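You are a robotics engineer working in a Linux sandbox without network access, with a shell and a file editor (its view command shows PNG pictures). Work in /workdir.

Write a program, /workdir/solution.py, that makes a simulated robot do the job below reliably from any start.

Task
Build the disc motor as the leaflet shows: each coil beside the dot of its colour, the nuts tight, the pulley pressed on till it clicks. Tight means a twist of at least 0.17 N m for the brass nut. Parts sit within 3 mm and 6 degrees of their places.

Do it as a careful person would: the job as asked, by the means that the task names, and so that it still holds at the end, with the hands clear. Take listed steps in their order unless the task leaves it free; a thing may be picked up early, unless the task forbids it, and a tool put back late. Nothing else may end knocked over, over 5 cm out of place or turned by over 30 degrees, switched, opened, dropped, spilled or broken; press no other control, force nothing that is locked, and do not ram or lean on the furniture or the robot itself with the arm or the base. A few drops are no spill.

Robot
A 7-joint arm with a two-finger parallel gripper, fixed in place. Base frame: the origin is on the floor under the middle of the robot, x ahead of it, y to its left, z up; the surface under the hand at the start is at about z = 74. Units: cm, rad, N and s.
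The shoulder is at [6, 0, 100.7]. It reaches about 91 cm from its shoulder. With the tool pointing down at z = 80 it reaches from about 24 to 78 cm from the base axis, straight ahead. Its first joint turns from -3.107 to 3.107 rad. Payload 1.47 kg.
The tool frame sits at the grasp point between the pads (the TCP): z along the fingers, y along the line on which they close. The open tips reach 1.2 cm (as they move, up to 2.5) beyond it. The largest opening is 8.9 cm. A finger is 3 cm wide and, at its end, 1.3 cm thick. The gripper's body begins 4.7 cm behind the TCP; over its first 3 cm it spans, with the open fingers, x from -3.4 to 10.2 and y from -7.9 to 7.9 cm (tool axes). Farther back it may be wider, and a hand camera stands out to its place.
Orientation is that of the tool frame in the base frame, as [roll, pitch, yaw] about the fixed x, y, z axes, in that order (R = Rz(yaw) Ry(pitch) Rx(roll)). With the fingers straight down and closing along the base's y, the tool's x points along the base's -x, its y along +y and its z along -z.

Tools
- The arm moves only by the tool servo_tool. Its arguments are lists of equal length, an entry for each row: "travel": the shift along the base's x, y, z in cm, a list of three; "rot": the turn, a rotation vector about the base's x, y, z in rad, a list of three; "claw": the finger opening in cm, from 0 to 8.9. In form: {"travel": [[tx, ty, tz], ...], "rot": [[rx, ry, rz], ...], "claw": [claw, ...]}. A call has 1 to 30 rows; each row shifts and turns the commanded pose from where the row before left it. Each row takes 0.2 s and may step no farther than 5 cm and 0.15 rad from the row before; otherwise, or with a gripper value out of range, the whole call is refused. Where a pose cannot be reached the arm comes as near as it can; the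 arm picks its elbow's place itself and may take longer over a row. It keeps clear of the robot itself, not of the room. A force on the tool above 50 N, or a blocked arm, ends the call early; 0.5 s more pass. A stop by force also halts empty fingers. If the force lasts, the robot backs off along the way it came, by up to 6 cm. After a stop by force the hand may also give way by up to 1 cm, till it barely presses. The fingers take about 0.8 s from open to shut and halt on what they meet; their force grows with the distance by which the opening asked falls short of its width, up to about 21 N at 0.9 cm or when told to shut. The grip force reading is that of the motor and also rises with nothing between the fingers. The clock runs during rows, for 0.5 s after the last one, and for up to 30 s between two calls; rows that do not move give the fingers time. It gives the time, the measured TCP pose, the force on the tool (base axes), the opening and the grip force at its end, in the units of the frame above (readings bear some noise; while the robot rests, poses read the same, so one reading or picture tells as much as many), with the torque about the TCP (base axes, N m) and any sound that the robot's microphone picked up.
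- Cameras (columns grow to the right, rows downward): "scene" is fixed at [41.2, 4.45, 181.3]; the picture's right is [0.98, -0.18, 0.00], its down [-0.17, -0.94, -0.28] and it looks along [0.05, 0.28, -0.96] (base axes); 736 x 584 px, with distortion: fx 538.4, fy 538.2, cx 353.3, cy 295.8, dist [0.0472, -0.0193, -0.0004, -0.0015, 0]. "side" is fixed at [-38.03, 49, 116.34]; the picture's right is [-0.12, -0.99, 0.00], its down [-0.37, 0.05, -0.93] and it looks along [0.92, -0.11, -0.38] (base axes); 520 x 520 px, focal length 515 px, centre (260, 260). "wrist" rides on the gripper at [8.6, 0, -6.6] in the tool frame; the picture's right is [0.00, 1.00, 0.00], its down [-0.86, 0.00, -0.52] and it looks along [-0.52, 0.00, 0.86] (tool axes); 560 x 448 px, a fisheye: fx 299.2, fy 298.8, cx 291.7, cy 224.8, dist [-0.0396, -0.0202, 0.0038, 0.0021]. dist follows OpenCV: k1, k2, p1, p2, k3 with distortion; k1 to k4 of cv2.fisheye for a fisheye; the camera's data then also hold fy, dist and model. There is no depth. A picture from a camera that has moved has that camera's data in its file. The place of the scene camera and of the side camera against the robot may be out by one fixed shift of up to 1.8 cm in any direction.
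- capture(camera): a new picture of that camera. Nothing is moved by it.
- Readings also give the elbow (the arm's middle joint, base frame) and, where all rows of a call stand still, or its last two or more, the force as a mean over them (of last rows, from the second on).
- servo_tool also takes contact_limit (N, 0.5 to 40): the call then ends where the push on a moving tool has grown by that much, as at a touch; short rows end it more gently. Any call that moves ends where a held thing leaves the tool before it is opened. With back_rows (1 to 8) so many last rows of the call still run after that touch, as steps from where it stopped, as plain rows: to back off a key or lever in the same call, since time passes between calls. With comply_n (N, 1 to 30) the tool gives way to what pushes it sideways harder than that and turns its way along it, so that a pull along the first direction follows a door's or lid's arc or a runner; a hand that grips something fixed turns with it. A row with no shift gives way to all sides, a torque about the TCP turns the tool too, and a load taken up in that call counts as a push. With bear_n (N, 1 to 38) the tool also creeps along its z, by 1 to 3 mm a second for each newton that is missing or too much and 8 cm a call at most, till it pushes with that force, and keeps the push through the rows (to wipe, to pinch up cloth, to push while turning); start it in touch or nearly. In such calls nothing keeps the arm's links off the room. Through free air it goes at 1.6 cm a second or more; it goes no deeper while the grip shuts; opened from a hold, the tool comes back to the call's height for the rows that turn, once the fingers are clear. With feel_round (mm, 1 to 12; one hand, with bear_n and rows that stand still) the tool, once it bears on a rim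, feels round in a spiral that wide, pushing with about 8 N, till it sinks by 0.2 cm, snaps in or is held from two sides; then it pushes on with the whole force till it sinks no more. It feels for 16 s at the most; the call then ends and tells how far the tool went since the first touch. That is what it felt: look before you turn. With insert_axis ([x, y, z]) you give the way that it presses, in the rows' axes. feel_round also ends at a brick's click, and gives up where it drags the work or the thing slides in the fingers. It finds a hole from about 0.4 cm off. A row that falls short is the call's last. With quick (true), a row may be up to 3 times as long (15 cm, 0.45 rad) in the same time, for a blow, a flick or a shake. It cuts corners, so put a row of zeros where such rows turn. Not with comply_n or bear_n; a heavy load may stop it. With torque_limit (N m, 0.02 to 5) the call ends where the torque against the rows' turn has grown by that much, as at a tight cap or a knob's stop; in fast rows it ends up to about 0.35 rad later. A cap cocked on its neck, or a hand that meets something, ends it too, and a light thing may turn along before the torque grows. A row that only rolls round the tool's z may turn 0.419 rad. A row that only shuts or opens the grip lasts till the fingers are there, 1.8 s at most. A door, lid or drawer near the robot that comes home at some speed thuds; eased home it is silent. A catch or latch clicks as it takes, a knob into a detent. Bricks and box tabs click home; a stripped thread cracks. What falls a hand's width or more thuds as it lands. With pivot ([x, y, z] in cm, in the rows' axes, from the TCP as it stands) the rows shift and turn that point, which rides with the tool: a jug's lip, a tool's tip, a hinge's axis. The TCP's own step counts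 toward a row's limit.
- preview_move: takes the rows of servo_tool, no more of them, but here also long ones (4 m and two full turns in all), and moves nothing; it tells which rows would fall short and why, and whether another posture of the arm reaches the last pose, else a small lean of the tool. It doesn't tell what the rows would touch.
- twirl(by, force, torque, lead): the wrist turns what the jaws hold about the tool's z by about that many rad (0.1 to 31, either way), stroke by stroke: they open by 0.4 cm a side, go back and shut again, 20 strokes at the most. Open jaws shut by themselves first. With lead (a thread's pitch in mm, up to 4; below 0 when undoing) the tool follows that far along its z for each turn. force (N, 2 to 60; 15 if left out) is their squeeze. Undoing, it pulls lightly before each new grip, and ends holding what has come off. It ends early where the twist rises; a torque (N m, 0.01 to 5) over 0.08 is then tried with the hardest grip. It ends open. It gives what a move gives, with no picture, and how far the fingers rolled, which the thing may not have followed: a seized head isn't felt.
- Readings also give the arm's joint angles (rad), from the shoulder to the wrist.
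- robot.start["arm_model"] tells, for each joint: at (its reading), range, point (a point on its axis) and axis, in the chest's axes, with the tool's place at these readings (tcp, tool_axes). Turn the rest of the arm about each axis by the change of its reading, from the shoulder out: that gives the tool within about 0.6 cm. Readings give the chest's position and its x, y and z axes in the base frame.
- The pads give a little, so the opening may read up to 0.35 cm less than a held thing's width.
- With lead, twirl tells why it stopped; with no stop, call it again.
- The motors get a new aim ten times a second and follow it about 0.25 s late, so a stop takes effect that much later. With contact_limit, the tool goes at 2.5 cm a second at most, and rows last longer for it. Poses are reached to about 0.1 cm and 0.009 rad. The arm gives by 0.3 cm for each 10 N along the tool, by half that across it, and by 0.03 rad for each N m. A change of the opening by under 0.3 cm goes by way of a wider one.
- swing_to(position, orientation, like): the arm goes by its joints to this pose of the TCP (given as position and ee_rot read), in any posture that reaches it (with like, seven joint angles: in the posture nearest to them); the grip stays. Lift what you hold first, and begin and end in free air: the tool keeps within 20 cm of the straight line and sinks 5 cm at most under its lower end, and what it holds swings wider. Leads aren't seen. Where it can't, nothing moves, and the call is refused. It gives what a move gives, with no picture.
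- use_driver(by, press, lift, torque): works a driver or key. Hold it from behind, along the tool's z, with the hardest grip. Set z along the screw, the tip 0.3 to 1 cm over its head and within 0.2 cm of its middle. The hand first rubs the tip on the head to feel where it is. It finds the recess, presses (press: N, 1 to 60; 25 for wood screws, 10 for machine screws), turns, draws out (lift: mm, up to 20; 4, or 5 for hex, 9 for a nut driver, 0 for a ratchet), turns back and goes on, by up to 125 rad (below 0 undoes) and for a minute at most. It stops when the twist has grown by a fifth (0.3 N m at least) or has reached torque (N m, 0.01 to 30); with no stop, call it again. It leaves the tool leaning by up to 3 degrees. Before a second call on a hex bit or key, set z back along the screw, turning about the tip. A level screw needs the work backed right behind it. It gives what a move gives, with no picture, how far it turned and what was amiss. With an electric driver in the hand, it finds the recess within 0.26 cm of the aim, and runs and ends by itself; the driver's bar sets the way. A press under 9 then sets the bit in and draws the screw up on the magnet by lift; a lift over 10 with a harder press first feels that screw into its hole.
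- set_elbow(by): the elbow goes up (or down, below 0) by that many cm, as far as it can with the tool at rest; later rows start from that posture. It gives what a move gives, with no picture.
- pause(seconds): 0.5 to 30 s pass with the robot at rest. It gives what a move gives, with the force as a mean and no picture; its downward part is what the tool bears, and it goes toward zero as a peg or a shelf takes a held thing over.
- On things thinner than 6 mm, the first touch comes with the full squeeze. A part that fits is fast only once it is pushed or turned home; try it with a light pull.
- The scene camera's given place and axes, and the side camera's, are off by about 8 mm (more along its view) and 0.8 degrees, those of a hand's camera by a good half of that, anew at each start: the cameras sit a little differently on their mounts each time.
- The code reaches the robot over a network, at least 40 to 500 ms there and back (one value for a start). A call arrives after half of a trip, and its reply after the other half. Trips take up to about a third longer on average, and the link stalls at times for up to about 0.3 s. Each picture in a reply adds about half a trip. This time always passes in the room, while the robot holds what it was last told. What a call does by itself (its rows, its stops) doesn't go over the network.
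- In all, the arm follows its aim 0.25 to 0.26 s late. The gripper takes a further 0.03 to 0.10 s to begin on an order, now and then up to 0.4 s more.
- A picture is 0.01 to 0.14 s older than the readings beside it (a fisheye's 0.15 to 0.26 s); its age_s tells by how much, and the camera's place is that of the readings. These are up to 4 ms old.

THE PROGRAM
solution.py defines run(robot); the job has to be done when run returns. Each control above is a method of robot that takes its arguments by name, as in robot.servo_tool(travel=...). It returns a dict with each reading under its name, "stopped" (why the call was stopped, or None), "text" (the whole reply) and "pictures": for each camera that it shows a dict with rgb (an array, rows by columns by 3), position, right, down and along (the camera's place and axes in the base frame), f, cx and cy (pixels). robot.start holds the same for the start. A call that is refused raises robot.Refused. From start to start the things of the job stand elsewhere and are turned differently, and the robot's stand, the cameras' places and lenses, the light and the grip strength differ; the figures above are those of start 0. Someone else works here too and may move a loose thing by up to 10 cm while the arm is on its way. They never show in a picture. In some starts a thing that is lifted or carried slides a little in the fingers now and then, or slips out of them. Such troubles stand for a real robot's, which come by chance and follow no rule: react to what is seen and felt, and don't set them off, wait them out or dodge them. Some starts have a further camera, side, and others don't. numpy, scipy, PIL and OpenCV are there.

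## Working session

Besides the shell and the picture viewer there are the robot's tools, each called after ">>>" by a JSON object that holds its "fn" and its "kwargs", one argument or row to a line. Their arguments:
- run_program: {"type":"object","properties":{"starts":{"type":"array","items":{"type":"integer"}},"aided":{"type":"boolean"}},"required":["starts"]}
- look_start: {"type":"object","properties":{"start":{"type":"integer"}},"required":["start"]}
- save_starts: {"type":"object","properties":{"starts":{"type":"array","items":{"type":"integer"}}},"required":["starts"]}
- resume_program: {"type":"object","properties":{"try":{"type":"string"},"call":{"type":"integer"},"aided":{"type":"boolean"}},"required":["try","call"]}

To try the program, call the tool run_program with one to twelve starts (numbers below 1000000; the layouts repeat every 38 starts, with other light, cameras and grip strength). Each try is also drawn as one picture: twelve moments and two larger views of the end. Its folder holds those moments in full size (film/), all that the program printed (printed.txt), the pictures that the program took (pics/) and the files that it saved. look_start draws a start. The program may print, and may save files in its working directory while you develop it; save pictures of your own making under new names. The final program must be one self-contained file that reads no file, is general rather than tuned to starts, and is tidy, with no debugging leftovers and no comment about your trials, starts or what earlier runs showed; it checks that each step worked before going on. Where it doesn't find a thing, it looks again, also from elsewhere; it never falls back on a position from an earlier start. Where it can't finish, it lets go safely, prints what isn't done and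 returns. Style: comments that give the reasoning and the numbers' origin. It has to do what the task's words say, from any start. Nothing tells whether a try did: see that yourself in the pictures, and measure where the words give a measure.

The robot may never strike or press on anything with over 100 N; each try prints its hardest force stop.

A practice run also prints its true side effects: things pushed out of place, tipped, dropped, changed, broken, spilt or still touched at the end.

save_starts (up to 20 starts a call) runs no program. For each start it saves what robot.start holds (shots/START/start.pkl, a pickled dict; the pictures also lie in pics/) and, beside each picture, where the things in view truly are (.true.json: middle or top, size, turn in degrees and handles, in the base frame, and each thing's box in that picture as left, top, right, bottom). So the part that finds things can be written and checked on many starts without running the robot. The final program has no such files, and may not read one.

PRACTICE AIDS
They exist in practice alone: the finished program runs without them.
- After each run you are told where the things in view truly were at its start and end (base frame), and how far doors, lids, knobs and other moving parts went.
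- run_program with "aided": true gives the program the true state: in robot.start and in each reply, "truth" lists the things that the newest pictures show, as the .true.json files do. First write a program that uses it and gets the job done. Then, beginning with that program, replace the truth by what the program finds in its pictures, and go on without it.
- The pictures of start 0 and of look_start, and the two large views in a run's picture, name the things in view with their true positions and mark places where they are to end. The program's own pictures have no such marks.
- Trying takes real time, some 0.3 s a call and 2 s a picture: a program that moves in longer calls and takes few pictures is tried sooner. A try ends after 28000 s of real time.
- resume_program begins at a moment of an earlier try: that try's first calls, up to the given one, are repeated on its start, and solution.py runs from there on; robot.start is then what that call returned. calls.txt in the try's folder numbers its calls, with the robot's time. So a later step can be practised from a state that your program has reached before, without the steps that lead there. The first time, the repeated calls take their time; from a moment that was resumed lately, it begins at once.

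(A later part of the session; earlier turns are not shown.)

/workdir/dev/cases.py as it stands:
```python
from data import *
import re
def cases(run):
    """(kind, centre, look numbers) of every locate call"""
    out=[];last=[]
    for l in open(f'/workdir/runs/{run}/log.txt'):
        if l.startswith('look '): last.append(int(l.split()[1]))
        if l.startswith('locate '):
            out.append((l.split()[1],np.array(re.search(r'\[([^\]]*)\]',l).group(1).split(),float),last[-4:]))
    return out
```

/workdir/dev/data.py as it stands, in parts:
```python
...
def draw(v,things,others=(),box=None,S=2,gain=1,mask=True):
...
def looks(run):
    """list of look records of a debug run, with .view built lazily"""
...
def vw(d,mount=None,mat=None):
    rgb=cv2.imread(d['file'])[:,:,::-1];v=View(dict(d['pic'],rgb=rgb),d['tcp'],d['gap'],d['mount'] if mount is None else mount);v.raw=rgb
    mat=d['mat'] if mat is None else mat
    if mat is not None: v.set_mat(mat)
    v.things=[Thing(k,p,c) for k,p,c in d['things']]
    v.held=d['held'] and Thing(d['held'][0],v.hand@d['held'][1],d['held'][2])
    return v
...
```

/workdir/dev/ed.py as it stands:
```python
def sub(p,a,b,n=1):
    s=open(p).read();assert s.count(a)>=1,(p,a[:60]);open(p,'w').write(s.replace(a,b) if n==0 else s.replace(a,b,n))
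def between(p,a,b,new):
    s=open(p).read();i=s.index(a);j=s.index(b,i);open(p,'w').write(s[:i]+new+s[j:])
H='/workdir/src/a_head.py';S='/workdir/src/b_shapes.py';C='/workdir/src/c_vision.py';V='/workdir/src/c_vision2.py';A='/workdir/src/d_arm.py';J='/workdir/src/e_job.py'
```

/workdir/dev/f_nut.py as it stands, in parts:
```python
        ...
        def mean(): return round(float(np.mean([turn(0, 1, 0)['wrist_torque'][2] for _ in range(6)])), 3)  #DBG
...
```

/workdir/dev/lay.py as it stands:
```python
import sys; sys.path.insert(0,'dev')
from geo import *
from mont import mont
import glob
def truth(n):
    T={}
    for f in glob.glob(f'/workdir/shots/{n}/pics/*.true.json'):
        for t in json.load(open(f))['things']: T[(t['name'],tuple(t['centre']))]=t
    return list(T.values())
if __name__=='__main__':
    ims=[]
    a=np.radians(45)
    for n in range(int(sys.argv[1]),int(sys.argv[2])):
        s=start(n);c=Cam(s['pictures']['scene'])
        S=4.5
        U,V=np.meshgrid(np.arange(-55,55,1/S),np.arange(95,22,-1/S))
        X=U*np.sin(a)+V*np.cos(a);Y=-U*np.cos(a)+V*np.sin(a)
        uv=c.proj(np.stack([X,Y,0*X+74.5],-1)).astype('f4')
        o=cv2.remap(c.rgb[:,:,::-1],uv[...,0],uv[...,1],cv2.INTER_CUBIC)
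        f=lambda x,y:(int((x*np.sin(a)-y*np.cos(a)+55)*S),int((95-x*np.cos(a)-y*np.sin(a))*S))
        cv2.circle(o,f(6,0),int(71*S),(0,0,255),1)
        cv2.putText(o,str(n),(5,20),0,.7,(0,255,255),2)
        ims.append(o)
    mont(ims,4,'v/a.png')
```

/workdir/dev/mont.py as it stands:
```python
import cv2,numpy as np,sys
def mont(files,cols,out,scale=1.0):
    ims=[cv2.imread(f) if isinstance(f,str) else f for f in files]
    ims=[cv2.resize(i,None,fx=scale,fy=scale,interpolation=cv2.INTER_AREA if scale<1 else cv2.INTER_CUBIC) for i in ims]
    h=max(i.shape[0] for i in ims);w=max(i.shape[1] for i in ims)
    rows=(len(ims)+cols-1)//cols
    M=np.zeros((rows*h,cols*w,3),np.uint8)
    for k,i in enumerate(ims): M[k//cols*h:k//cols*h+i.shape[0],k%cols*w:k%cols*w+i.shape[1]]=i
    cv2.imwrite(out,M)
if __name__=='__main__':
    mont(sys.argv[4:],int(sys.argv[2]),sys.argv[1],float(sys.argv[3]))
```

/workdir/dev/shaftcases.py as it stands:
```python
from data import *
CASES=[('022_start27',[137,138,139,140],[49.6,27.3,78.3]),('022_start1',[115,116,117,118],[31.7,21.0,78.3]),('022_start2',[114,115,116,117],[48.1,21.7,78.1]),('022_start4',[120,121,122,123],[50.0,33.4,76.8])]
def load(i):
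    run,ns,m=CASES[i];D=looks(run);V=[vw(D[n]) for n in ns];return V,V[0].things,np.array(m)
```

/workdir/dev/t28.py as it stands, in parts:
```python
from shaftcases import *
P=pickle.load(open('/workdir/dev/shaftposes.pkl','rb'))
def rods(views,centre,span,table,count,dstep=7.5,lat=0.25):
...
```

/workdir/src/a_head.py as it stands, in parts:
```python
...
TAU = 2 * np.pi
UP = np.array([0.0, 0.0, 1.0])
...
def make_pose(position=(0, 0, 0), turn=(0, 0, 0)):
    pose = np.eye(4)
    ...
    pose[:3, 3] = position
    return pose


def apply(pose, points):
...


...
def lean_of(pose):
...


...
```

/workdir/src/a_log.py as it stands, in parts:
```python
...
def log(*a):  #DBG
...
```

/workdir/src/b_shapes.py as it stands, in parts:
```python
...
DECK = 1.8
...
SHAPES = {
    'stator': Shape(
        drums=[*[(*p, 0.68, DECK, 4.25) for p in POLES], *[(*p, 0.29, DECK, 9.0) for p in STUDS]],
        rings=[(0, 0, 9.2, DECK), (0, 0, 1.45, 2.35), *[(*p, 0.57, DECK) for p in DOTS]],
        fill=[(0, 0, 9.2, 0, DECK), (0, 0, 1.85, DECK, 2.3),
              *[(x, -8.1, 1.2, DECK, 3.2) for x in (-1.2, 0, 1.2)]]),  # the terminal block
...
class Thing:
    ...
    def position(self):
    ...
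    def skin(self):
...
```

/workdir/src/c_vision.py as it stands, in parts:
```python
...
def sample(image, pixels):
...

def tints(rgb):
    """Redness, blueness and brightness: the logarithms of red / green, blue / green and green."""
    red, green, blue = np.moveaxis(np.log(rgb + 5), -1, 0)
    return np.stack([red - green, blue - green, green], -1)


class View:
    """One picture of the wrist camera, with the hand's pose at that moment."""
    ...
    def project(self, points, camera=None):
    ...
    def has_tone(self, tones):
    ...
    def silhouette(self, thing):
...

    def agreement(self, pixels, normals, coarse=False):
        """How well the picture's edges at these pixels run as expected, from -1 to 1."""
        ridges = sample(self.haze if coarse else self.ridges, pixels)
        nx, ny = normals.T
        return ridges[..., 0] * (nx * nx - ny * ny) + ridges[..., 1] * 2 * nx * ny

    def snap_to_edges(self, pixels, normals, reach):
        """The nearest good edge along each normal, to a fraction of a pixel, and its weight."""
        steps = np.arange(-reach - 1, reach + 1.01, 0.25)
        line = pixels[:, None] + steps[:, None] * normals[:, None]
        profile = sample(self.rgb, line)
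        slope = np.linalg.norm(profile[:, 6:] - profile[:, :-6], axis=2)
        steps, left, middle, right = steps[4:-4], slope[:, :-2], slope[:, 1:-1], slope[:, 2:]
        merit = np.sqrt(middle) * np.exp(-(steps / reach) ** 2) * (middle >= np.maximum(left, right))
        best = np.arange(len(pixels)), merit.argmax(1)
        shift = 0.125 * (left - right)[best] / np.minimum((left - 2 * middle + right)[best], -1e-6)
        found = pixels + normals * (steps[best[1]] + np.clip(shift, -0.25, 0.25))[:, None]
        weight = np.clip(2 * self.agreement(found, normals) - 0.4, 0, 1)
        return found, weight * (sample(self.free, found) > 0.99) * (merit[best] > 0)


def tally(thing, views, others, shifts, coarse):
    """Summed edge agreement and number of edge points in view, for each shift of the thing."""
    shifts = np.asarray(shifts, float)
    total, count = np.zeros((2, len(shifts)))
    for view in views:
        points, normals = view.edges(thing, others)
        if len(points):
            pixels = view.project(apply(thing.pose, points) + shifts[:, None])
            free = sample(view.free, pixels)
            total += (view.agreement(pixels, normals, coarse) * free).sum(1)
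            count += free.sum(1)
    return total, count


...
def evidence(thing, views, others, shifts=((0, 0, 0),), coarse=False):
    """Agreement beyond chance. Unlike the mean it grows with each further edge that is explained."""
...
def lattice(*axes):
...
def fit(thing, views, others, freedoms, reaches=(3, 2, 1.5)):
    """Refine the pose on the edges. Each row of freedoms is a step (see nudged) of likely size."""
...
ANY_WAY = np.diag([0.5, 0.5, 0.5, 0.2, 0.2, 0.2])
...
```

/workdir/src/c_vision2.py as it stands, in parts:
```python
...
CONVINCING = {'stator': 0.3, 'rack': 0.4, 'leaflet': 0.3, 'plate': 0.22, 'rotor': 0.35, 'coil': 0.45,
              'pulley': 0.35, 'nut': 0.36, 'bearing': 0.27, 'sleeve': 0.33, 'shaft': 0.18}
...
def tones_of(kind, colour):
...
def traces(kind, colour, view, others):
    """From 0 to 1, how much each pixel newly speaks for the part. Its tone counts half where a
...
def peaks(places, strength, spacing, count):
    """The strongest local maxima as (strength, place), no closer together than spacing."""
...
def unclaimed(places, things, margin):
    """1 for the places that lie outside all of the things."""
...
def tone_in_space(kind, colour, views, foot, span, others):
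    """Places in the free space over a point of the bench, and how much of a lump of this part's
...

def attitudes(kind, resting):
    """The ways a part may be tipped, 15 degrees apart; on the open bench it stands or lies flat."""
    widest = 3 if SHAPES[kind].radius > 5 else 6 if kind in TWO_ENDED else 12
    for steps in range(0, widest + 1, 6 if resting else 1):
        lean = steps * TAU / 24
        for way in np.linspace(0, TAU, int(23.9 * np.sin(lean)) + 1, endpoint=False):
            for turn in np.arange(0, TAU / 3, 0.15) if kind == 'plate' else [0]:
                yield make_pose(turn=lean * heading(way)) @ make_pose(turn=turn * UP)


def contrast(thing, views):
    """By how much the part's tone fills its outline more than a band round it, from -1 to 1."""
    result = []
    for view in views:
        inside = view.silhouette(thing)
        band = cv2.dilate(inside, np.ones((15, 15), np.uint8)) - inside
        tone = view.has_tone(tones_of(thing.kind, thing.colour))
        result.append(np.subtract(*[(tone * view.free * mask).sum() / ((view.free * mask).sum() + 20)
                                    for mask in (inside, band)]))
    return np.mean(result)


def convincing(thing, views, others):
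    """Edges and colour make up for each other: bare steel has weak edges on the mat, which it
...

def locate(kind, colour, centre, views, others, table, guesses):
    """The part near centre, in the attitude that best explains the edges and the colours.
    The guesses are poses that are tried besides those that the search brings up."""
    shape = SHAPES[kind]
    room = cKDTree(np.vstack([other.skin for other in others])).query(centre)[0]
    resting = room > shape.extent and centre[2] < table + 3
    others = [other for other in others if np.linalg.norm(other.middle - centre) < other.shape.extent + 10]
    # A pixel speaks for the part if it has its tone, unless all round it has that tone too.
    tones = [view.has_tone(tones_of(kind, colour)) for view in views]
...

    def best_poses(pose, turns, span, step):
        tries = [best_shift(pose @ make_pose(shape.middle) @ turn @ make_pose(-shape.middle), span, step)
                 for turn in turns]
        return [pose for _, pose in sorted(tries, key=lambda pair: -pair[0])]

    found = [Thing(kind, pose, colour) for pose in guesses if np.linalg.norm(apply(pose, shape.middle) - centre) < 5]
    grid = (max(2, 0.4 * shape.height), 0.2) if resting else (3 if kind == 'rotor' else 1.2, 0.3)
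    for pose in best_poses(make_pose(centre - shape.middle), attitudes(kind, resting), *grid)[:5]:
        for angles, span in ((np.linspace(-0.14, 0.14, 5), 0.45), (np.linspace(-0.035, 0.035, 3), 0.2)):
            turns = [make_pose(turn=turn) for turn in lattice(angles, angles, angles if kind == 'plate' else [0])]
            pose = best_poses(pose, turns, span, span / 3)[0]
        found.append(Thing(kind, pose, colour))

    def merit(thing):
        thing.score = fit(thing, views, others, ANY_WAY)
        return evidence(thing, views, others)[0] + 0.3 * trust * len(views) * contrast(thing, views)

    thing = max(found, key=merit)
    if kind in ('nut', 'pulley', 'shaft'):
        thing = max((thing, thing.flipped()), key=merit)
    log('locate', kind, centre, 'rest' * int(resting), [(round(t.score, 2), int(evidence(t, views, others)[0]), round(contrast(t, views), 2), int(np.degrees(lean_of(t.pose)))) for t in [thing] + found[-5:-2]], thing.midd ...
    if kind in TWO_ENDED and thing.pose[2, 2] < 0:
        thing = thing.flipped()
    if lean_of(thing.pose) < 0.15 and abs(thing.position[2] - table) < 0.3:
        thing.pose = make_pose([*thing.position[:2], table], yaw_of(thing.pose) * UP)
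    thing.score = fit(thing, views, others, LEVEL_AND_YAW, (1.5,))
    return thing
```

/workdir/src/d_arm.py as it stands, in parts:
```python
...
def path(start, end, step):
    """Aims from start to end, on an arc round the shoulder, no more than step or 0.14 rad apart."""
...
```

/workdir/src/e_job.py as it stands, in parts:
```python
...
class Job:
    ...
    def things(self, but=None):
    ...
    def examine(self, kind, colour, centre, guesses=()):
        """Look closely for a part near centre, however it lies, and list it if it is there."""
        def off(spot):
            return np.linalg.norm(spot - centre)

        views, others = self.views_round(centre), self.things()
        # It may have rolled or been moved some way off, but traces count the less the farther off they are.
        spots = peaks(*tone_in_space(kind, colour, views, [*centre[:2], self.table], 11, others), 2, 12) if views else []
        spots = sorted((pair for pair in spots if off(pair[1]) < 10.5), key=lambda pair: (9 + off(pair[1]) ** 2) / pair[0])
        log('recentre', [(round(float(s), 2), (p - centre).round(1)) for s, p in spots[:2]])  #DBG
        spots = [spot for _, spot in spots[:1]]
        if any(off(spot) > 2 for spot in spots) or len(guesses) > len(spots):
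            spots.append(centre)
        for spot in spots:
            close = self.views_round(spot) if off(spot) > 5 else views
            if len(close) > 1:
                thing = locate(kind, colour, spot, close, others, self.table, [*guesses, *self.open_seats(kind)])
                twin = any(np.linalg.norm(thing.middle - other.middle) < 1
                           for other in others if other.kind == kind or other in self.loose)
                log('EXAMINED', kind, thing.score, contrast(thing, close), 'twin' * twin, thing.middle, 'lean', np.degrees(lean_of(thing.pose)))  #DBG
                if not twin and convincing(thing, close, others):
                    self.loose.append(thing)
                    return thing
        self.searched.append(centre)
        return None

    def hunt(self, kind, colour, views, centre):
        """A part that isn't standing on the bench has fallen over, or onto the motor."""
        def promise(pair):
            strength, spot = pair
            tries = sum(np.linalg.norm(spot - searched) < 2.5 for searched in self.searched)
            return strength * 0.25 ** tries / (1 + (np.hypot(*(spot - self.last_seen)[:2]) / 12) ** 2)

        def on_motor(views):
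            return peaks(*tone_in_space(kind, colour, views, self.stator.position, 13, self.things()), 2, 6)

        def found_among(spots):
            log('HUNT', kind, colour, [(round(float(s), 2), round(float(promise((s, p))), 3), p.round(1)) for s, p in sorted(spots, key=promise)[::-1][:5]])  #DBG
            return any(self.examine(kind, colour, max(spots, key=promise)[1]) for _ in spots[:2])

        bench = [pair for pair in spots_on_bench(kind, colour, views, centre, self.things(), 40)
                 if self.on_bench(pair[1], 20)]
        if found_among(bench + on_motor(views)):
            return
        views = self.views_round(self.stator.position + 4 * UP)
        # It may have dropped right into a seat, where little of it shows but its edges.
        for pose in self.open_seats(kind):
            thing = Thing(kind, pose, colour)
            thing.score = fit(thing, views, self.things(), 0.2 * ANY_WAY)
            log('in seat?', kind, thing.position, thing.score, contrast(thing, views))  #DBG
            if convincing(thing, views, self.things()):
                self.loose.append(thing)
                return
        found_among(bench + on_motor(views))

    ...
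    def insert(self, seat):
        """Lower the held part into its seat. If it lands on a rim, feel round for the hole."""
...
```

```bash
cd /workdir/dev; cat > /tmp/e1.py <<'EOF'
import sys; sys.path.insert(0,'/workdir/dev')
from ed import *
sub(V,'''def attitudes(kind, resting):''','''def rods(views, foot, span):
    """For each direction, 7.5 degrees apart, the shaft's pose over a point of the bench at which
    both long edges of its stem show best. Gives (merit, pose), with the stem's middle as the origin."""
    hazes = [view.haze * view.free[..., None] for view in views]
    # The search must be fine across the rod, but may be coarse along it.
    grid = lattice(*[np.arange(-span - 2, span + 2, step) for step in (0.35, 0.25, 1.5)])
    for lean in np.radians(np.arange(15, 91, 7.5)):
        for way in np.linspace(0, TAU, int(48 * np.sin(lean)), endpoint=False):
            turn = make_pose(turn=way * UP) @ make_pose(turn=(0, lean, 0))
            places, axis, merit = apply(turn, grid) + 4 * UP, turn[:3, 2], 0
            places = foot + places[(np.hypot(*places.T[:2]) < span) & (places[:, 2] < 7 + 2 * axis[2])
                                   & (places[:, 2] > 0.5 + 2 * axis[2])]
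            for haze, view in zip(hazes, views):
                side = np.cross(axis, view.eye - places)
                side *= 0.58 / np.linalg.norm(side, axis=1, keepdims=True)
                start, end, middle, edge = (view.project(places + step) for step in (-2.4 * axis, 2.4 * axis, 0, side))
                line, twice = np.linspace(start, end, 9, axis=1), 2 * np.arctan2(*(end - start).T[::-1])
                ridges = [sample(haze, line + s * (edge - middle)[:, None]).mean(1) for s in (-1, 1)]
                both = [-ridge[:, 0] * np.cos(twice) - ridge[:, 1] * np.sin(twice) for ridge in ridges]
                merit = merit + np.minimum(*both) + np.maximum(*both) / 2
            yield merit.max(), make_pose(places[merit.argmax()]) @ turn


def steel_on_motor(kind, views, stator, others):
    """Steel on steel has no colour to tell it by, so all of the space over the stator is searched
    for the edges of a level bearing or a toppled shaft. Gives the three likeliest poses."""
    if kind == 'bearing':
        axis = np.arange(-10, 10, 0.25)
        starts = [make_pose(stator.position + [0, y, z]) for y in (-7.5, -2.5, 2.5, 7.5) for z in np.arange(DECK, 9, 0.3)]
        grid = lattice(axis, axis[30:50], [0])
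    else:
        best = sorted(rods(views, stator.position, 11), key=lambda pair: -pair[0])[:30]
        starts = [pose @ make_pose(turn=(flip, 0, 0)) @ make_pose(-5.3 * UP) for _, pose in best for flip in (0, np.pi)]
        grid = lattice([-0.15, 0, 0.15], [-0.15, 0, 0.15], np.arange(-2.4, 2.5, 0.2))
    found = []
    for pose in starts:
        thing, shifts = Thing(kind, pose), grid @ pose[:3, :3].T
        merit = evidence(thing, views, others * (kind == 'shaft'), shifts, coarse=True) * unclaimed(thing.middle + shifts, others, 0)
        found.append((merit.max(), make_pose(shifts[merit.argmax()]) @ pose))
    log('steel', [(int(m), apply(p, SHAPES[kind].middle).round(1), p[:3, 2].round(2)) for m, p in sorted(found, key=lambda pair: -pair[0])[:4]])  #DBG
    return [pose for _, pose in sorted(found, key=lambda pair: -pair[0])[:3]]


def attitudes(kind, resting):''')
EOF
python3 /tmp/e1.py; cat > t30.py <<'EOF'
from shaftcases import *
P=pickle.load(open('/workdir/dev/shaftposes.pkl','rb'))
for i in map(int,sys.argv[1:]):
    V,th,m=load(i);T=Thing('shaft',P[i]);print(i,'true',T.middle,P[i][:3,2]);t0=time.time()
    for p in steel_on_motor('shaft',V,th[0],th):
        t=Thing('shaft',p);t.score=fit(t,V,th,ANY_WAY);print('  ',round(time.time()-t0),round(t.score,2),int(evidence(t,V,th)[0]),round(contrast(t,V),2),t.middle,t.pose[:3,2])
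EOF
(python3 t30.py 0 1 > /tmp/a.txt 2>&1 & python3 t30.py 2 3 > /tmp/b.txt 2>&1; wait; cat /tmp/a.txt /tmp/b.txt)
```

```text
0 true [49.579 27.309 78.27 ] [-0.566 -0.737  0.369]
steel [(40, array([49.7, 27.2, 78.3]), array([-0.66, -0.71,  0.26])), (38, array([49.7, 27.3, 78.3]), array([-0.64, -0.76,  0.13])), (37, array([49.5, 27.3, 78.1]), array([-0.5 , -0.78,  0.38])), (36, array([49.5, 27.2, 78.3]), array([-0.56, -0.79,  0.26]))]
   131 0.28 47 0.34 [49.626 27.331 78.302] [-0.584 -0.738  0.338]
   131 0.2 0 0.31 [49.622 27.351 78.256] [-0.623 -0.754  0.206]
   131 0.31 65 0.33 [49.574 27.302 78.271] [-0.566 -0.737  0.369]
1 true [31.777 21.041 78.393] [-0.747 -0.665 -0.033]
steel [(27, array([31.9, 20.9, 78.2]), array([-0.79, -0.61, -0.  ])), (25, array([31.7, 20.9, 78.2]), array([-0.71, -0.71, -0.  ])), (22, array([31.1, 20.7, 77. ]), array([0.63, 0.49, 0.61])), (22, array([31.8, 20.8, 78.2]), array([-0.79, -0.61,  0.  ]))]
   138 0.24 24 0.06 [31.855 20.925 78.055] [-0.773 -0.631  0.064]
   138 0.32 69 0.09 [31.779 21.044 78.395] [-0.746 -0.665 -0.034]
   138 0.14 -23 0.18 [31.201 20.665 77.022] [0.615 0.474 0.63 ]
2 true [48.11  21.73  78.085] [-0.354 -0.927  0.124]
steel [(36, array([48.2, 21.6, 78. ]), array([-0.29, -0.95,  0.13])), (33, array([48.1, 21.7, 77.9]), array([-0.38, -0.92, -0.  ])), (33, array([48.1, 21.6, 78. ]), array([-0.42, -0.9 ,  0.13])), (31, array([48. , 21.6, 77.8]), array([-0.32, -0.91,  0.26]))]
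   129 0.2 1 0.33 [48.251 21.61  78.136] [-0.301 -0.946  0.117]
   129 0.32 72 0.36 [48.105 21.715 78.096] [-0.356 -0.927  0.12 ]
   129 0.31 71 0.36 [48.105 21.715 78.094] [-0.356 -0.927  0.122]
3 true [49.929 33.424 76.825] [ 0.37  -0.921 -0.121]
steel [(37, array([49.9, 33.5, 76.6]), array([ 0.42, -0.9 , -0.13])), (31, array([50.1, 33.6, 76.8]), array([ 0.29, -0.95, -0.13])), (29, array([50.3, 33.5, 76.3]), array([ 0.26, -0.97, -0.  ])), (28, array([50. , 33.4, 76.2]), array([ 0.36, -0.93,  0.13]))]
   136 0.33 69 0.18 [49.929 33.431 76.822] [ 0.369 -0.922 -0.119]
   136 0.2 3 0.13 [50.184 33.533 76.804] [ 0.286 -0.951 -0.119]
   137 0.26 21 0.09 [50.213 33.531 76.169] [ 0.285 -0.957  0.053]
```

```bash
cd /workdir/dev; cat > /tmp/e1.py <<'EOF'
import sys; sys.path.insert(0,'/workdir/dev')
from ed import *
between(V,'def rods(','def steel_on_motor','''def rods(views, foot, span):
    """For each direction, 7.5 degrees apart, the place over the foot at which both long edges of
    the shaft's stem show best. Gives (merit, pose), with the stem's middle as the origin."""
    hazes = [view.haze * view.free[..., None] for view in views]
    # The search must be fine across the rod, but may be coarse along it.
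    grid = lattice(*[np.arange(-span - 2, span + 2, step) for step in (0.35, 0.3, 2.0)])
    for lean in np.radians(np.arange(15, 91, 7.5)):
        for way in np.linspace(0, TAU, int(48 * np.sin(lean)), endpoint=False):
            turn = make_pose(4 * UP, way * UP) @ make_pose(turn=(0, lean, 0))
            places, axis, merit = apply(turn, grid), turn[:3, 2], 0
            low_end = places[:, 2] - 2 * axis[2]
            places = foot + places[(np.hypot(*places.T[:2]) < span) & (low_end > 0.5) & (low_end < 6)]
            for haze, view in zip(hazes, views):
                start, end = (np.float32(view.project(places + step * axis)) for step in (-2.4, 2.4))
                along = (end - start) / np.linalg.norm(end - start, axis=1, keepdims=True)
                normal, line = along[:, ::-1] * np.float32([1, -1]), np.linspace(start, end, 7, axis=1)
                side = normal * np.float32(0.6 * view.lens[0] / np.linalg.norm(view.eye - places, axis=1, keepdims=True))
                ridges = [np.einsum('ijk->ik', sample(haze, line + s * side[:, None])) for s in (-1, 1)]
                both = [agreement(ridge, normal) for ridge in ridges]
                merit = merit + np.minimum(*both) + np.maximum(*both) / 2
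            yield merit.max(), make_pose(places[merit.argmax()] - 4 * UP) @ turn


''')
sub(C,'''def tints(rgb):''','''def agreement(ridges, normals):
    """How well edges (see View.ridges) run across these normals, from -1 to 1."""
    nx, ny = normals.T
    return ridges[..., 0] * (nx * nx - ny * ny) + ridges[..., 1] * 2 * nx * ny


def tints(rgb):''')
between(C,'    def agreement(self','    def snap_to_edges','')
sub(C,'self.agreement(found, normals)','agreement(sample(self.ridges, found), normals)')
sub(C,'view.agreement(pixels, normals, coarse)','agreement(sample(view.haze if coarse else view.ridges, pixels), normals)')
sub(V,'''    for pose in best_poses(make_pose(centre - shape.middle), attitudes(kind, resting), *grid)[:5]:
''','''    rough = best_poses(make_pose(centre - shape.middle), attitudes(kind, resting), *grid)[:5]
    for pose in rough + [thing.pose for thing in found if not thing.upright]:
''')
EOF
python3 /tmp/e1.py; grep -n "agreement(" *.py | grep -v "^data" | head; cat > t30.py <<'EOF'
from shaftcases import *
P=pickle.load(open('/workdir/dev/shaftposes.pkl','rb'))
for i in map(int,sys.argv[1:]):
    V,th,m=load(i);T=Thing('shaft',P[i]);print(i,'true',T.middle,P[i][:3,2]);t0=time.time()
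    G=steel_on_motor('shaft',V,th[0],th);print(round(time.time()-t0))
    t=locate('shaft',None,apply(G[0],SHAPES['shaft'].middle),V,th,th[0].position[2],G);print('  ',round(time.time()-t0),round(t.score,2),int(evidence(t,V,th)[0]),round(contrast(t,V),2),t.middle,t.pose[:3,2])
EOF
(python3 t30.py 0 1 > /tmp/a.txt 2>&1 & python3 t30.py 2 3 > /tmp/b.txt 2>&1; wait; cat /tmp/a.txt /tmp/b.txt)
```

```text
0 true [49.579 27.309 78.27 ] [-0.566 -0.737  0.369]
steel [(45, array([49.6, 27.2, 78.2]), array([-0.61, -0.7 ,  0.38])), (37, array([49.4, 27.3, 78.2]), array([-0.5 , -0.78,  0.38])), (37, array([49.6, 27.3, 78.2]), array([-0.56, -0.79,  0.26])), (32, array([49.4, 27.2, 78.1]), array([-0.47, -0.73,  0.5 ]))]
52
locate shaft [49.615 27.227 78.218]  [(0.31, 62, 0.33, 68), (0.31, 65, 0.34, 68), (0.31, 66, 0.33, 68), (0.31, 65, 0.34, 68)] [49.576 27.305 78.273] [-0.567 -0.738  0.367]
   94 0.31 62 0.33 [49.576 27.303 78.273] [-0.567 -0.737  0.367]
1 true [31.777 21.041 78.393] [-0.747 -0.665 -0.033]
steel [(25, array([31.8, 20.9, 78.2]), array([-0.79, -0.61, -0.  ])), (24, array([31.8, 20.9, 78.2]), array([-0.79, -0.61,  0.  ])), (23, array([31.7, 21. , 78.4]), array([-0.74, -0.67,  0.13])), (20, array([31.8, 21.1, 78.2]), array([-0.71, -0.71,  0.  ]))]
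43
locate shaft [31.8   20.854 78.25 ]  [(0.31, 68, 0.09, 91), (0.12, -34, 0.24, 67), (0.09, -59, 0.13, 81), (0.08, -68, 0.14, 84)] [31.782 21.046 78.396] [-0.747 -0.664 -0.034]
   71 0.31 69 0.09 [31.781 21.046 78.396] [-0.747 -0.664 -0.034]
2 true [48.11  21.73  78.085] [-0.354 -0.927  0.124]
steel [(37, array([48.1, 21.6, 78. ]), array([-0.29, -0.95,  0.13])), (36, array([48.1, 21.8, 77.9]), array([-0.38, -0.92, -0.  ])), (35, array([48.2, 21.6, 78. ]), array([-0.42, -0.9 ,  0.13])), (34, array([48.2, 21.7, 77.9]), array([-0.38, -0.92,  0.  ]))]
53
locate shaft [48.103 21.635 78.017]  [(0.31, 66, 0.37, 82), (0.31, 67, 0.36, 82), (0.12, -45, 0.25, 97), (0.32, 72, 0.37, 82)] [48.112 21.735 78.085] [-0.354 -0.927  0.123]
   93 0.31 66 0.37 [48.112 21.735 78.085] [-0.355 -0.927  0.123]
3 true [49.929 33.424 76.825] [ 0.37  -0.921 -0.121]
steel [(38, array([50. , 33.4, 76.4]), array([ 0.38, -0.92,  0.  ])), (33, array([50.1, 33.4, 76.6]), array([ 0.42, -0.9 , -0.13])), (30, array([50.1, 33.5, 76.6]), array([ 0.29, -0.95, -0.13])), (27, array([50.1, 33.4, 75.9]), array([ 0.36, -0.93,  0.13]))]
44
locate shaft [49.986 33.449 76.423]  [(0.33, 69, 0.18, 96), (0.13, -38, 0.21, 81), (0.12, -38, 0.24, 67), (0.33, 68, 0.18, 96)] [49.927 33.431 76.827] [ 0.37  -0.921 -0.12 ]
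   68 0.33 69 0.18 [49.927 33.428 76.827] [ 0.37  -0.921 -0.12 ]
```

```bash
cd /workdir/dev; cat > t31.py <<'EOF'
from cases import *
import data
data.log=lambda *a:None
def novelty(thing,views,others):
    r=[]
    for v in views:
        inside=v.silhouette(thing);band=cv2.dilate(inside,np.ones((15,15),np.uint8))-inside;tone=traces(thing.kind,thing.colour,v,others)
        r.append([(tone*v.free*m).sum()/((v.free*m).sum()+20) for m in(inside,band)])
    return np.mean(r,0).round(2)
if __name__=='__main__':
  kind=sys.argv[1]
  for run in sys.argv[2:]:
    L=looks(run);C=cases(run);n=0
    for k,c,ls in C[::-1]:
        st=L[ls[0]]['things'][0][1][:3,3]
        if np.hypot(*(c-st)[:2])>7: continue
        V=[vw(L[n]) for n in ls];th=V[0].things
        G=steel_on_motor(kind,V,th[0],th);t=locate(kind,None,apply(G[0],SHAPES[kind].middle),V,th,th[0].position[2],G)
        print(run,k,ls,[x.kind for x in th].index('leaflet'),'%.2f %d %.2f'%(t.score,evidence(t,V,th)[0],contrast(t,V)),novelty(t,V,th),(t.middle-st).round(1),t.pose[:3,2].round(2),flush=True);break
EOF
(python3 t31.py shaft 021_start27 021_start8 021_start26 021_start3 022_start18 > /tmp/a.txt 2>&1 & python3 t31.py bearing 021_start8 021_start26 022_start1 022_start2 022_start4 022_start27 021_start10 022_start9 022_start11 021_start6 > /tmp/b.txt 2>&1; wait; cat /tmp/a.txt /tmp/b.txt)
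```

```text
021_start27 bearing [309, 310, 311, 312] 3 0.12 -16 -0.04 [0.   0.01] [-8.7 -3.1  1.3] [ 0.47 -0.02  0.88]
021_start8 coil [103, 104, 105, 106] 5 0.14 -14 0.10 [0.25 0.28] [-4.3 -1.5  3.5] [ 0.1  -0.44  0.89]
021_start26 coil [91, 92, 93, 94] 6 0.00 0 0.18 [0.01 0.02] [-2.3  4.3 -0.1] [-0.13 -0.22  0.97]
021_start3 coil [49, 50, 51, 52] 2 0.02 -14 0.21 [0.01 0.04] [ 7.9 -1.8  0. ] [0.15 0.93 0.33]
022_start18 coil [71, 72, 73, 74] 5 0.14 -11 0.21 [0. 0.] [3.  0.9 1.6] [-0.86  0.52  0.  ]
021_start8 coil [103, 104, 105, 106] 5 0.44 97 0.02 [0.   0.04] [-0.1 -0.   2.6] [0.21 0.13 0.97]
021_start26 coil [91, 92, 93, 94] 6 0.55 153 0.06 [0.   0.03] [-0.   0.   2.4] [-0.05 -0.02  1.  ]
022_start2 shaft [124, 125, 126, 127] 8 0.20 -1 0.29 [0. 0.] [ 6.9 -0.2  4.2] [0.81 0.14 0.57]
022_start4 shaft [116, 117, 118, 119] 8 0.26 35 -0.39 [0.   0.01] [4.2 0.7 4.3] [0.14 0.09 0.99]
022_start27 shaft [147, 148, 149, 150] 8 0.52 167 0.06 [0.   0.07] [ 0.  -0.   2.4] [ 0.01 -0.    1.  ]
021_start10 pulley [175, 176, 177, 178] 18 0.36 56 -0.04 [0.04 0.08] [ 1.7 -7.1  7.6] [0.07 0.02 1.  ]
022_start9 plate [174, 175, 176, 177] 13 0.29 55 0.41 [0. 0.] [ 1.3 -0.1 10.8] [ 0.17 -0.51  0.84]
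022_start11 bearing [140, 141, 142, 143] 14 0.67 291 0.41 [0.05 0.05] [-0.5  3.7  8. ] [-0.01  0.01  1.  ]
021_start6 rotor [96, 97, 98, 99] 9 0.38 112 -0.10 [0.14 0.12] [ 3.2 -2.3  5.8] [ 0.04 -0.01  1.  ]
```

```bash
cd /workdir/dev; cat > t32.py <<'EOF'
from t31 import *
out=[]
for run in sys.argv[2:]:
    L=looks(run);C=cases(run);seen=[]
    for i,(kind,c,ls) in enumerate(C):
        if kind not in ('bearing','rotor','shaft') or any(k==kind and np.linalg.norm(c-d)<1 for k,d in seen): continue
        seen.append((kind,c))
        V=[vw(L[n]) for n in ls];th=V[0].things
        t=locate(kind,None,c,V,th,th[0].position[2],[])
        if t.score<.17: continue
        row=(run,i,kind,round(t.score,2),int(evidence(t,V,th)[0]),round(contrast(t,V),2),novelty(t,V,th),t.middle.round(1),int(np.degrees(lean_of(t.pose))),round(t.skin[:,2].min()-th[0].position[2],2),convincing(t,V,th))
        print(*row,flush=True)
        im=draw(V[2],[t],box=110,S=1.2,mask=False);cv2.putText(im,f'{run[2]}{run[9:]} {i} {t.score:.2f}',(2,12),0,.45,(0,255,255));out.append((row,im,t.pose,ls))
pickle.dump(out,open(sys.argv[1],'wb'))
EOF
(python3 t32.py /tmp/g1.pkl 021_start27 021_start15 021_start3 021_start7 021_start6 021_start10 022_start17 022_start18 022_start1 > /tmp/a.txt 2>&1 & python3 t32.py /tmp/g2.pkl 022_start5 022_start11 022_start27 021_start17 022_start4 > /tmp/b.txt 2>&1; wait; cat /tmp/a.txt /tmp/b.txt)
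```

```text
Still running in the background as job /tmp/bash_jobs.1000/36519bfb48e2 (pid 3575).
```

```bash
cd /workdir/dev; cat /tmp/bash_jobs.1000/36519bfb48e2/stdout; python3 -c "
import pickle
from mont import mont
o=pickle.load(open('/tmp/g1.pkl','rb'))+pickle.load(open('/tmp/g2.pkl','rb'))
mont([x[1] for x in o],9,'/workdir/v/a.png')"
```

```text
021_start27 0 bearing 0.53 181 0.0 [0.89 0.33] [55.4 29.5 76.4] 0 1.8 True
021_start27 2 bearing 0.24 22 -0.0 [0. 0.] [51.5 26.9 75.9] 4 1.17 False
021_start27 8 bearing 0.17 -15 0.22 [0.03 0.08] [52.2 28.2 87. ] 58 11.47 False
021_start27 10 bearing 0.27 45 0.1 [0.04 0.01] [47.9 24.7 79.9] 56 4.37 False
021_start27 11 bearing 0.17 -13 0.05 [0.   0.01] [45.  30.1 76.7] 87 1.3 False
021_start27 14 bearing 0.35 92 0.24 [0.   0.02] [43.1 29.  76.1] 82 0.69 False
021_start27 22 bearing 0.17 -16 -0.0 [0.22 0.22] [54.3 29.9 79.8] 88 4.37 False
021_start27 26 bearing 0.21 5 0.22 [0.   0.01] [49.  17.7 76.2] 73 0.66 False
021_start27 28 bearing 0.53 181 0.0 [0.88 0.34] [55.7 28.1 76.4] 0 1.78 True
021_start27 32 bearing 0.52 173 -0.0 [0.92 0.34] [55.8 28.1 76.4] 0 1.74 True
021_start15 0 bearing 0.29 47 0.19 [0.07 0.18] [52.8 23.3 76.7] 74 1.2 False
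021_start15 1 bearing 0.31 54 0.23 [0.12 0.08] [57.  13.  76.5] 72 1.01 False
021_start3 0 bearing 0.59 204 0.0 [0. 0.] [49.9 10.6 76.4] 0 1.82 True
021_start7 0 bearing 0.73 324 0.78 [0.99 0.55] [60.5 25.6 74.6] 0 0.0 True
021_start7 1 rotor 0.61 347 0.79 [0.95 0.35] [52.4  0.1 75.1] 0 0.05 True
021_start6 2 rotor 0.2 2 0.19 [0.1  0.13] [56.6 28.1 75.9] 13 -0.36 False
021_start6 3 rotor 0.61 347 0.82 [0.95 0.37] [64.5 16.1 75.1] 0 0.05 True
021_start6 4 rotor 0.65 368 0.41 [0.14 0.29] [54.4 25.8 79.4] 2 4.15 True
021_start10 0 rotor 0.64 357 0.82 [0.94 0.34] [59.4 10.4 75.1] 0 0.05 True
022_start17 0 shaft 0.33 81 0.56 [0.94 0.35] [41.4 36.5 74.9] 93 -0.0 True
022_start18 0 bearing 0.35 75 0.18 [0.15 0.19] [63.2 36.6 74.9] 89 -0.39 False
022_start18 1 bearing 0.45 100 0.19 [0.24 0.18] [63.1 34.9 75. ] 75 -0.45 False
022_start18 2 bearing 0.24 21 0.18 [0.11 0.09] [49.2 46.3 75.4] 86 0.04 False
022_start18 4 shaft 0.49 164 0.13 [0.74 0.36] [53.  47.  79.8] 0 1.88 True
022_start5 0 bearing 0.6 242 -0.0 [0.72 0.36] [53.6 25.  76.7] 12 1.79 True
022_start5 1 bearing 0.35 97 0.25 [0.96 0.63] [62.1 16.  75.4] 88 0.05 False
022_start5 3 bearing 0.22 13 0.22 [0.9  0.76] [37.   8.9 75.2] 88 -0.23 False
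022_start5 5 bearing 0.24 26 0.25 [0.94 0.74] [37.   9.1 74.9] 89 -0.52 False
022_start5 6 bearing 0.21 7 0.08 [0.82 0.74] [37.9  8.3 77.7] 76 2.21 False
022_start5 7 rotor 0.6 349 0.54 [0.8  0.47] [61.1 13.3 76.8] 20 -0.08 True
022_start5 8 bearing 0.24 7 0.25 [0.06 0.12] [53.  14.4 74.7] 31 -0.5 False
022_start5 9 bearing 0.52 25 0.27 [0.01 0.01] [57.9 10.5 75. ] 18 -0.04 True
022_start11 3 bearing 0.26 26 0.28 [0.26 0.08] [37.9 29.7 78.5] 77 2.98 False
022_start11 4 bearing 0.18 -7 0.25 [0.02 0.05] [45.3 36.7 76.5] 56 0.99 False
022_start11 6 bearing 0.24 30 0.21 [0.92 0.79] [37.2 15.7 75.1] 87 -0.32 False
022_start11 7 bearing 0.25 35 0.05 [0.56 0.54] [39.7 13.7 81.1] 83 5.66 False
022_start11 8 bearing 0.28 54 0.07 [0.97 0.89] [33.9 18.1 75.5] 82 0.02 False
022_start11 9 bearing 0.21 7 0.07 [0.84 0.78] [36.7 15.4 77.9] 68 2.42 False
022_start11 10 bearing 0.22 12 0.05 [0.98 0.96] [28.7 19.4 86.3] 80 10.82 False
022_start11 11 bearing 0.19 -6 0.17 [0.27 0.24] [39.1 17.2 85.5] 78 10.08 False
022_start11 13 bearing 0.19 -4 0.12 [0.96 0.87] [33.8 18.6 75.4] 85 -0.01 False
022_start11 14 bearing 0.27 35 0.24 [0.12 0.1 ] [37.6 29.2 76.2] 76 0.78 False
022_start11 15 bearing 0.3 39 -0.01 [0.49 0.51] [32.9 28.3 87.7] 71 12.21 False
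022_start11 16 bearing 0.3 16 0.26 [0.07 0.17] [52.8 33.7 74.7] 29 -0.44 False
022_start11 17 bearing 0.35 79 0.14 [0.11 0.1 ] [51.  36.3 75.7] 89 0.33 False
022_start11 18 bearing 0.34 24 0.17 [0.11 0.12] [43.7 36.8 74.6] 87 -0.76 False
022_start11 19 bearing 0.45 131 0.32 [0.12 0.06] [45.  34.  80.3] 54 4.81 True
022_start11 20 bearing 0.31 77 0.04 [0.88 0.85] [32.1 19.1 83.1] 82 7.69 False
022_start11 21 bearing 0.18 -8 0.14 [0.32 0.25] [41.  16.7 86.9] 75 11.42 False
022_start11 22 bearing 0.44 167 0.06 [0.97 0.97] [29.6 22.3 76.5] 88 1.08 True
022_start11 23 bearing 0.29 61 -0.06 [0.67 0.63] [30.5 23.  78.4] 88 3.03 False
022_start27 0 bearing 0.71 304 0.81 [0.99 0.55] [64.2 34.3 74.6] 0 0.0 True
021_start17 21 shaft 0.2 0 0.18 [0.05 0.04] [48.1 24.8 76.3] 104 0.78 False
```

View /workdir/v/a.png

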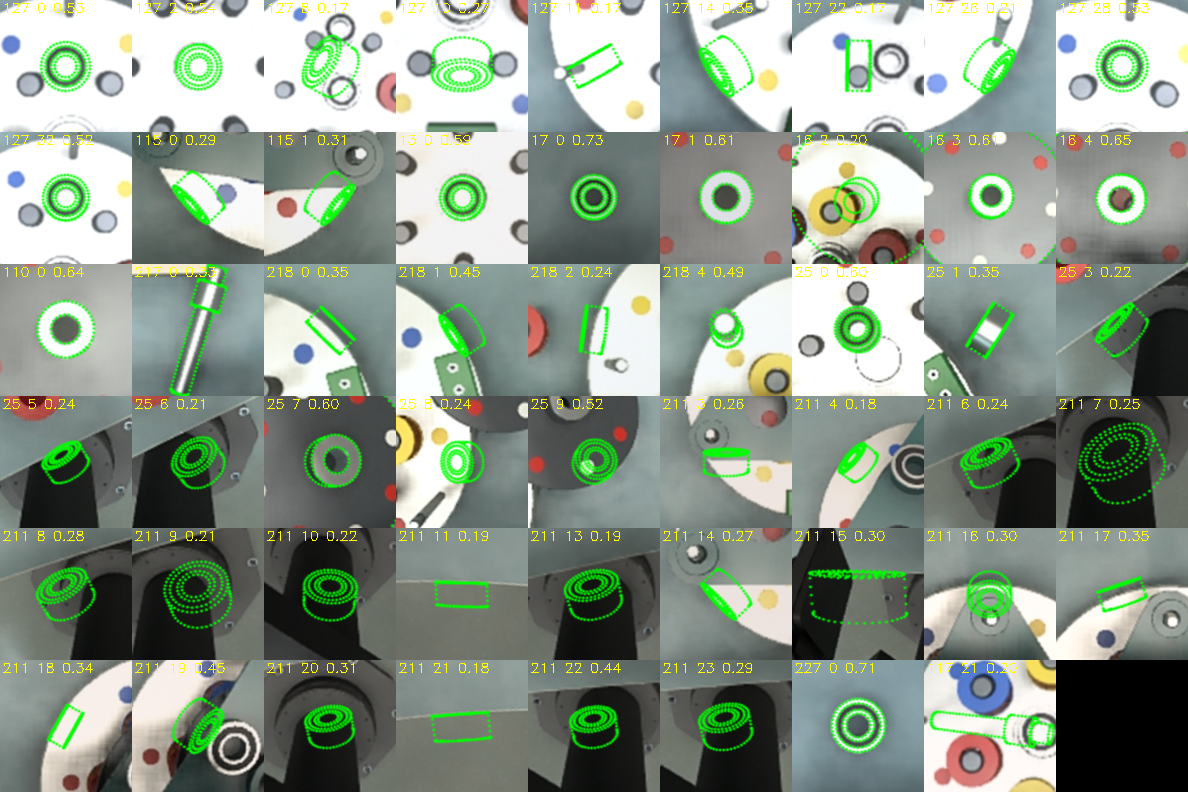

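```bash
cd /workdir/dev; cat > /tmp/e1.py <<'EOF'
import sys; sys.path.insert(0,'/workdir/dev')
from ed import *
between(V,'def contrast(','def locate(','''def contrast(thing, views, images):
    """By how much the views' images fill the part's outline more than a band round it."""
    result = []
    for view, image in zip(views, images):
        inside = view.silhouette(thing)
        band = cv2.dilate(inside, np.ones((15, 15), np.uint8)) - inside
        result.append(np.subtract(*[(image * view.free * mask).sum() / ((view.free * mask).sum() + 20)
                                    for mask in (inside, band)]))
    return np.mean(result)


def convincing(thing, views, others):
    """Edges and colour make up for each other. For steel its traces stand in for colour; being
    blurred, they count half as much again. On the motor it may have neither, and edges have to
    do, but not for a tipped bearing: seen from the side, its rings fit any rim."""
    tones, merit = tones_of(thing.kind, thing.colour), thing.score / CONVINCING[thing.kind]
    images = [1.5 * traces(thing.kind, None, view, others) if 'grey' in tones else view.has_tone(tones)
              for view in views]
    log('convincing?', merit, contrast(thing, views, images), evidence(thing, views, others)[0])  #DBG
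    if thing.score > 0.2 and merit + 2 * contrast(thing, views, images) > 2.1:
        return True
    tipped = thing.kind == 'bearing' and lean_of(thing.pose) > 0.3
    return merit > 1.5 and evidence(thing, views, others)[0] > 12 * len(views) and not tipped


''')
sub(V,'len(views) * contrast(thing, views)','len(views) * contrast(thing, views, tones)')
sub(V,'round(contrast(t, views), 2)','round(contrast(t, views, tones), 2)')
sub(J,"thing.score, contrast(thing, close), 'twin'","thing.score, 'twin'")
sub(J,"thing.score, contrast(thing, views))  #DBG","thing.score)  #DBG")
sub(J,'''            return peaks(*tone_in_space(kind, colour, views, self.stator.position, 13, self.things()), 2, 6)
''','''            spots = peaks(*tone_in_space(kind, colour, views, self.stator.position, 13, self.things()), 2, 30)
            return [pair for pair in spots if np.hypot(*(pair[1] - self.stator.position)[:2]) < 11]
''')
sub(J,'''                return
        found_among(bench + on_motor(views))
''','''                return
        if kind in ('bearing', 'shaft') and len(views) > 1:
            guesses = steel_on_motor(kind, views, self.stator, self.things())
            if self.examine(kind, colour, apply(guesses[0], SHAPES[kind].middle), guesses):
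                return
        found_among(bench + on_motor(views))
''')
between(V,'def steel_on_motor','def attitudes','''def steel_on_motor(kind, views, stator, others):
    """Steel on steel has no colour to tell it by, so all of the space over the stator is searched
    for the edges of a level bearing or a toppled shaft. Gives the three likeliest poses."""
    if kind == 'bearing':
        starts = [make_pose(stator.position + step) for step in lattice((-5, 5), (-5, 5), np.arange(DECK, 9, 0.3))]
        grid = lattice(*[np.arange(-5, 5, 0.25)] * 2, [0])
    else:
        best = sorted(rods(views, stator.position, 11), key=lambda pair: -pair[0])[:30]
        starts = [pose @ make_pose(turn=(flip, 0, 0)) @ make_pose(-5.3 * UP) for _, pose in best for flip in (0, np.pi)]
        grid = lattice([-0.15, 0, 0.15], [-0.15, 0, 0.15], np.arange(-2.4, 2.5, 0.2))
    found = []
    for pose in starts:
        thing, shifts = Thing(kind, pose), grid @ pose[:3, :3].T
        # What is hidden holds for one place only, and a bearing's grid is too wide for that.
        merit = evidence(thing, views, others if kind == 'shaft' else (), shifts, coarse=True)
        merit *= unclaimed(thing.middle + shifts, others, 0.3)
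        found.append((merit.max(), make_pose(shifts[merit.argmax()]) @ pose))
    log('steel', [(int(m), apply(p, SHAPES[kind].middle).round(1), p[:3, 2].round(2)) for m, p in sorted(found, key=lambda pair: -pair[0])[:4]])  #DBG
    return [pose for _, pose in sorted(found, key=lambda pair: -pair[0])[:3]]


''')
EOF
python3 /tmp/e1.py; cat > t33.py <<'EOF'
from cases import *
import data
for row,im,pose,ls in pickle.load(open('/tmp/g1.pkl','rb'))+pickle.load(open('/tmp/g2.pkl','rb')):
    if row[3]<.3: continue
    L=looks(row[0]);V=[vw(L[n]) for n in ls];t=Thing(row[2],pose);t.score=row[3];print(*row[:4],row[-1],end=' ');print('   ->',convincing(t,V,V[0].things))
from shaftcases import *
P=pickle.load(open('/workdir/dev/shaftposes.pkl','rb'))
for i in range(4):
    V,th,m=load(i);t=Thing('shaft',P[i]);t.score=fit(t,V,th,ANY_WAY);print(convincing(t,V,th))
for run,ns,kind in [('022_start11',[222,223,224,225],'bearing'),('021_start27',[39,40,41,42],'bearing')]:
    D=looks(run);V=[vw(D[n]) for n in ns];th=V[0].things;t0=time.time();G=steel_on_motor(kind,V,th[0],th);print(time.time()-t0)
    t=locate(kind,None,apply(G[0],SHAPES[kind].middle),V,th,th[0].position[2],G);print(convincing(t,V,th))
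EOF
python3 t33.py 2>&1 | paste -s -d' ' | sed 's/\(True\|False\) \(02\|conv\|steel\)/\1\n\2/g' | sed -z 's/\(True\|False\)\nconv/\1 conv/g'
```

```text
021_start27 0 bearing 0.53 True convincing? 1.96 0.84540987 181.07    -> True
021_start27 14 bearing 0.35 False convincing? 1.3 -0.031975906 92.14    -> False
021_start27 28 bearing 0.53 True convincing? 1.96 0.80320895 181.66    -> True
021_start27 32 bearing 0.52 True convincing? 1.93 0.86606616 173.08    -> True
021_start15 1 bearing 0.31 False convincing? 1.15 0.0671113 54.72    -> False
021_start3 0 bearing 0.59 True convincing? 2.19 -0.0011401817 204.52    -> True
021_start7 0 bearing 0.73 True convincing? 2.7 0.65018845 324.44    -> True
021_start7 1 rotor 0.61 True convincing? 1.74 0.88944 347.57    -> True
021_start6 3 rotor 0.61 True convincing? 1.74 0.8758192 347.85    -> True
021_start6 4 rotor 0.65 True convincing? 1.86 -0.23206508 368.22    -> True
021_start10 0 rotor 0.64 True convincing? 1.83 0.89729923 357.56    -> True
022_start17 0 shaft 0.33 True convincing? 1.83 0.8823272 81.5    -> True
022_start18 0 bearing 0.35 False convincing? 1.3 -0.06747126 75.48    -> False
022_start18 1 bearing 0.45 False convincing? 1.67 0.09071426 100.83    -> False
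022_start18 4 shaft 0.49 True convincing? 2.72 0.5757494 164.16    -> True
022_start5 0 bearing 0.6 True convincing? 2.22 0.5355007 242.51    -> True
022_start5 1 bearing 0.35 False convincing? 1.3 0.5059617 97.64    -> True
022_start5 7 rotor 0.6 True convincing? 1.71 0.49243507 349.65    -> True
022_start5 9 bearing 0.52 True convincing? 1.93 -0.004370396 25.96    -> False
022_start11 15 bearing 0.3 False convincing? 1.11 -0.02661658 39.04    -> False
022_start11 16 bearing 0.3 False convincing? 1.11 -0.14756113 16.74    -> False
022_start11 17 bearing 0.35 False convincing? 1.3 0.016588755 79.53    -> False
022_start11 18 bearing 0.34 False convincing? 1.26 -0.025519084 24.64    -> False
022_start11 19 bearing 0.45 True convincing? 1.67 0.1028715 131.27    -> False
022_start11 20 bearing 0.31 False convincing? 1.15 0.049673915 77.86    -> False
022_start11 22 bearing 0.44 True convincing? 1.63 0.0053821206 167.01    -> False
022_start27 0 bearing 0.71 True convincing? 2.63 0.657964 304.71    -> True convincing? 1.74 0.21373445 66.3 True convincing? 1.77 0.4003893 71.7 True convincing? 1.72 0.41953704 66.46 True convincing? 1.82 0.5270853 69.07 True
steel [(173, array([45.5, 32.5, 82.1]), array([0., 0., 1.])), (153, array([45.5, 32.5, 81.8]), array([0., 0., 1.])), (119, array([45.5, 32.5, 82.4]), array([0., 0., 1.])), (78, array([46. , 32.5, 81.8]), array([0., 0., 1.]))] 17.498955726623535 locate bearing [45.479 32.45  82.085]  [(0.64, 271, 0.45, 0), (0.64, 270, 0.45, 0), (0.63, 268, 0.45, 0), (0.63, 269, 0.45, 0)] [45.455 32.398 82.044] [ 0.    -0.013  1.   ] convincing? 2.37 -0.008846224 272.22 True
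steel [(160, array([55.5, 29.6, 76.4]), array([0., 0., 1.])), (139, array([55.5, 29.6, 76.7]), array([0., 0., 1.])), (115, array([55.2, 29.4, 77. ]), array([0., 0., 1.])), (96, array([55.2, 29.4, 77.3]), array([0., 0., 1.]))] 20.519469738006592 locate bearing [55.462 29.626 76.409]  [(0.55, 189, -0.0, 1), (0.55, 189, -0.0, 1), (0.55, 188, -0.0, 1), (0.55, 188, -0.0, 1)] [55.438 29.557 76.34 ] [-0.025 -0.002  1.   ] convincing? 2.03 0.8048377 187.73 True
```

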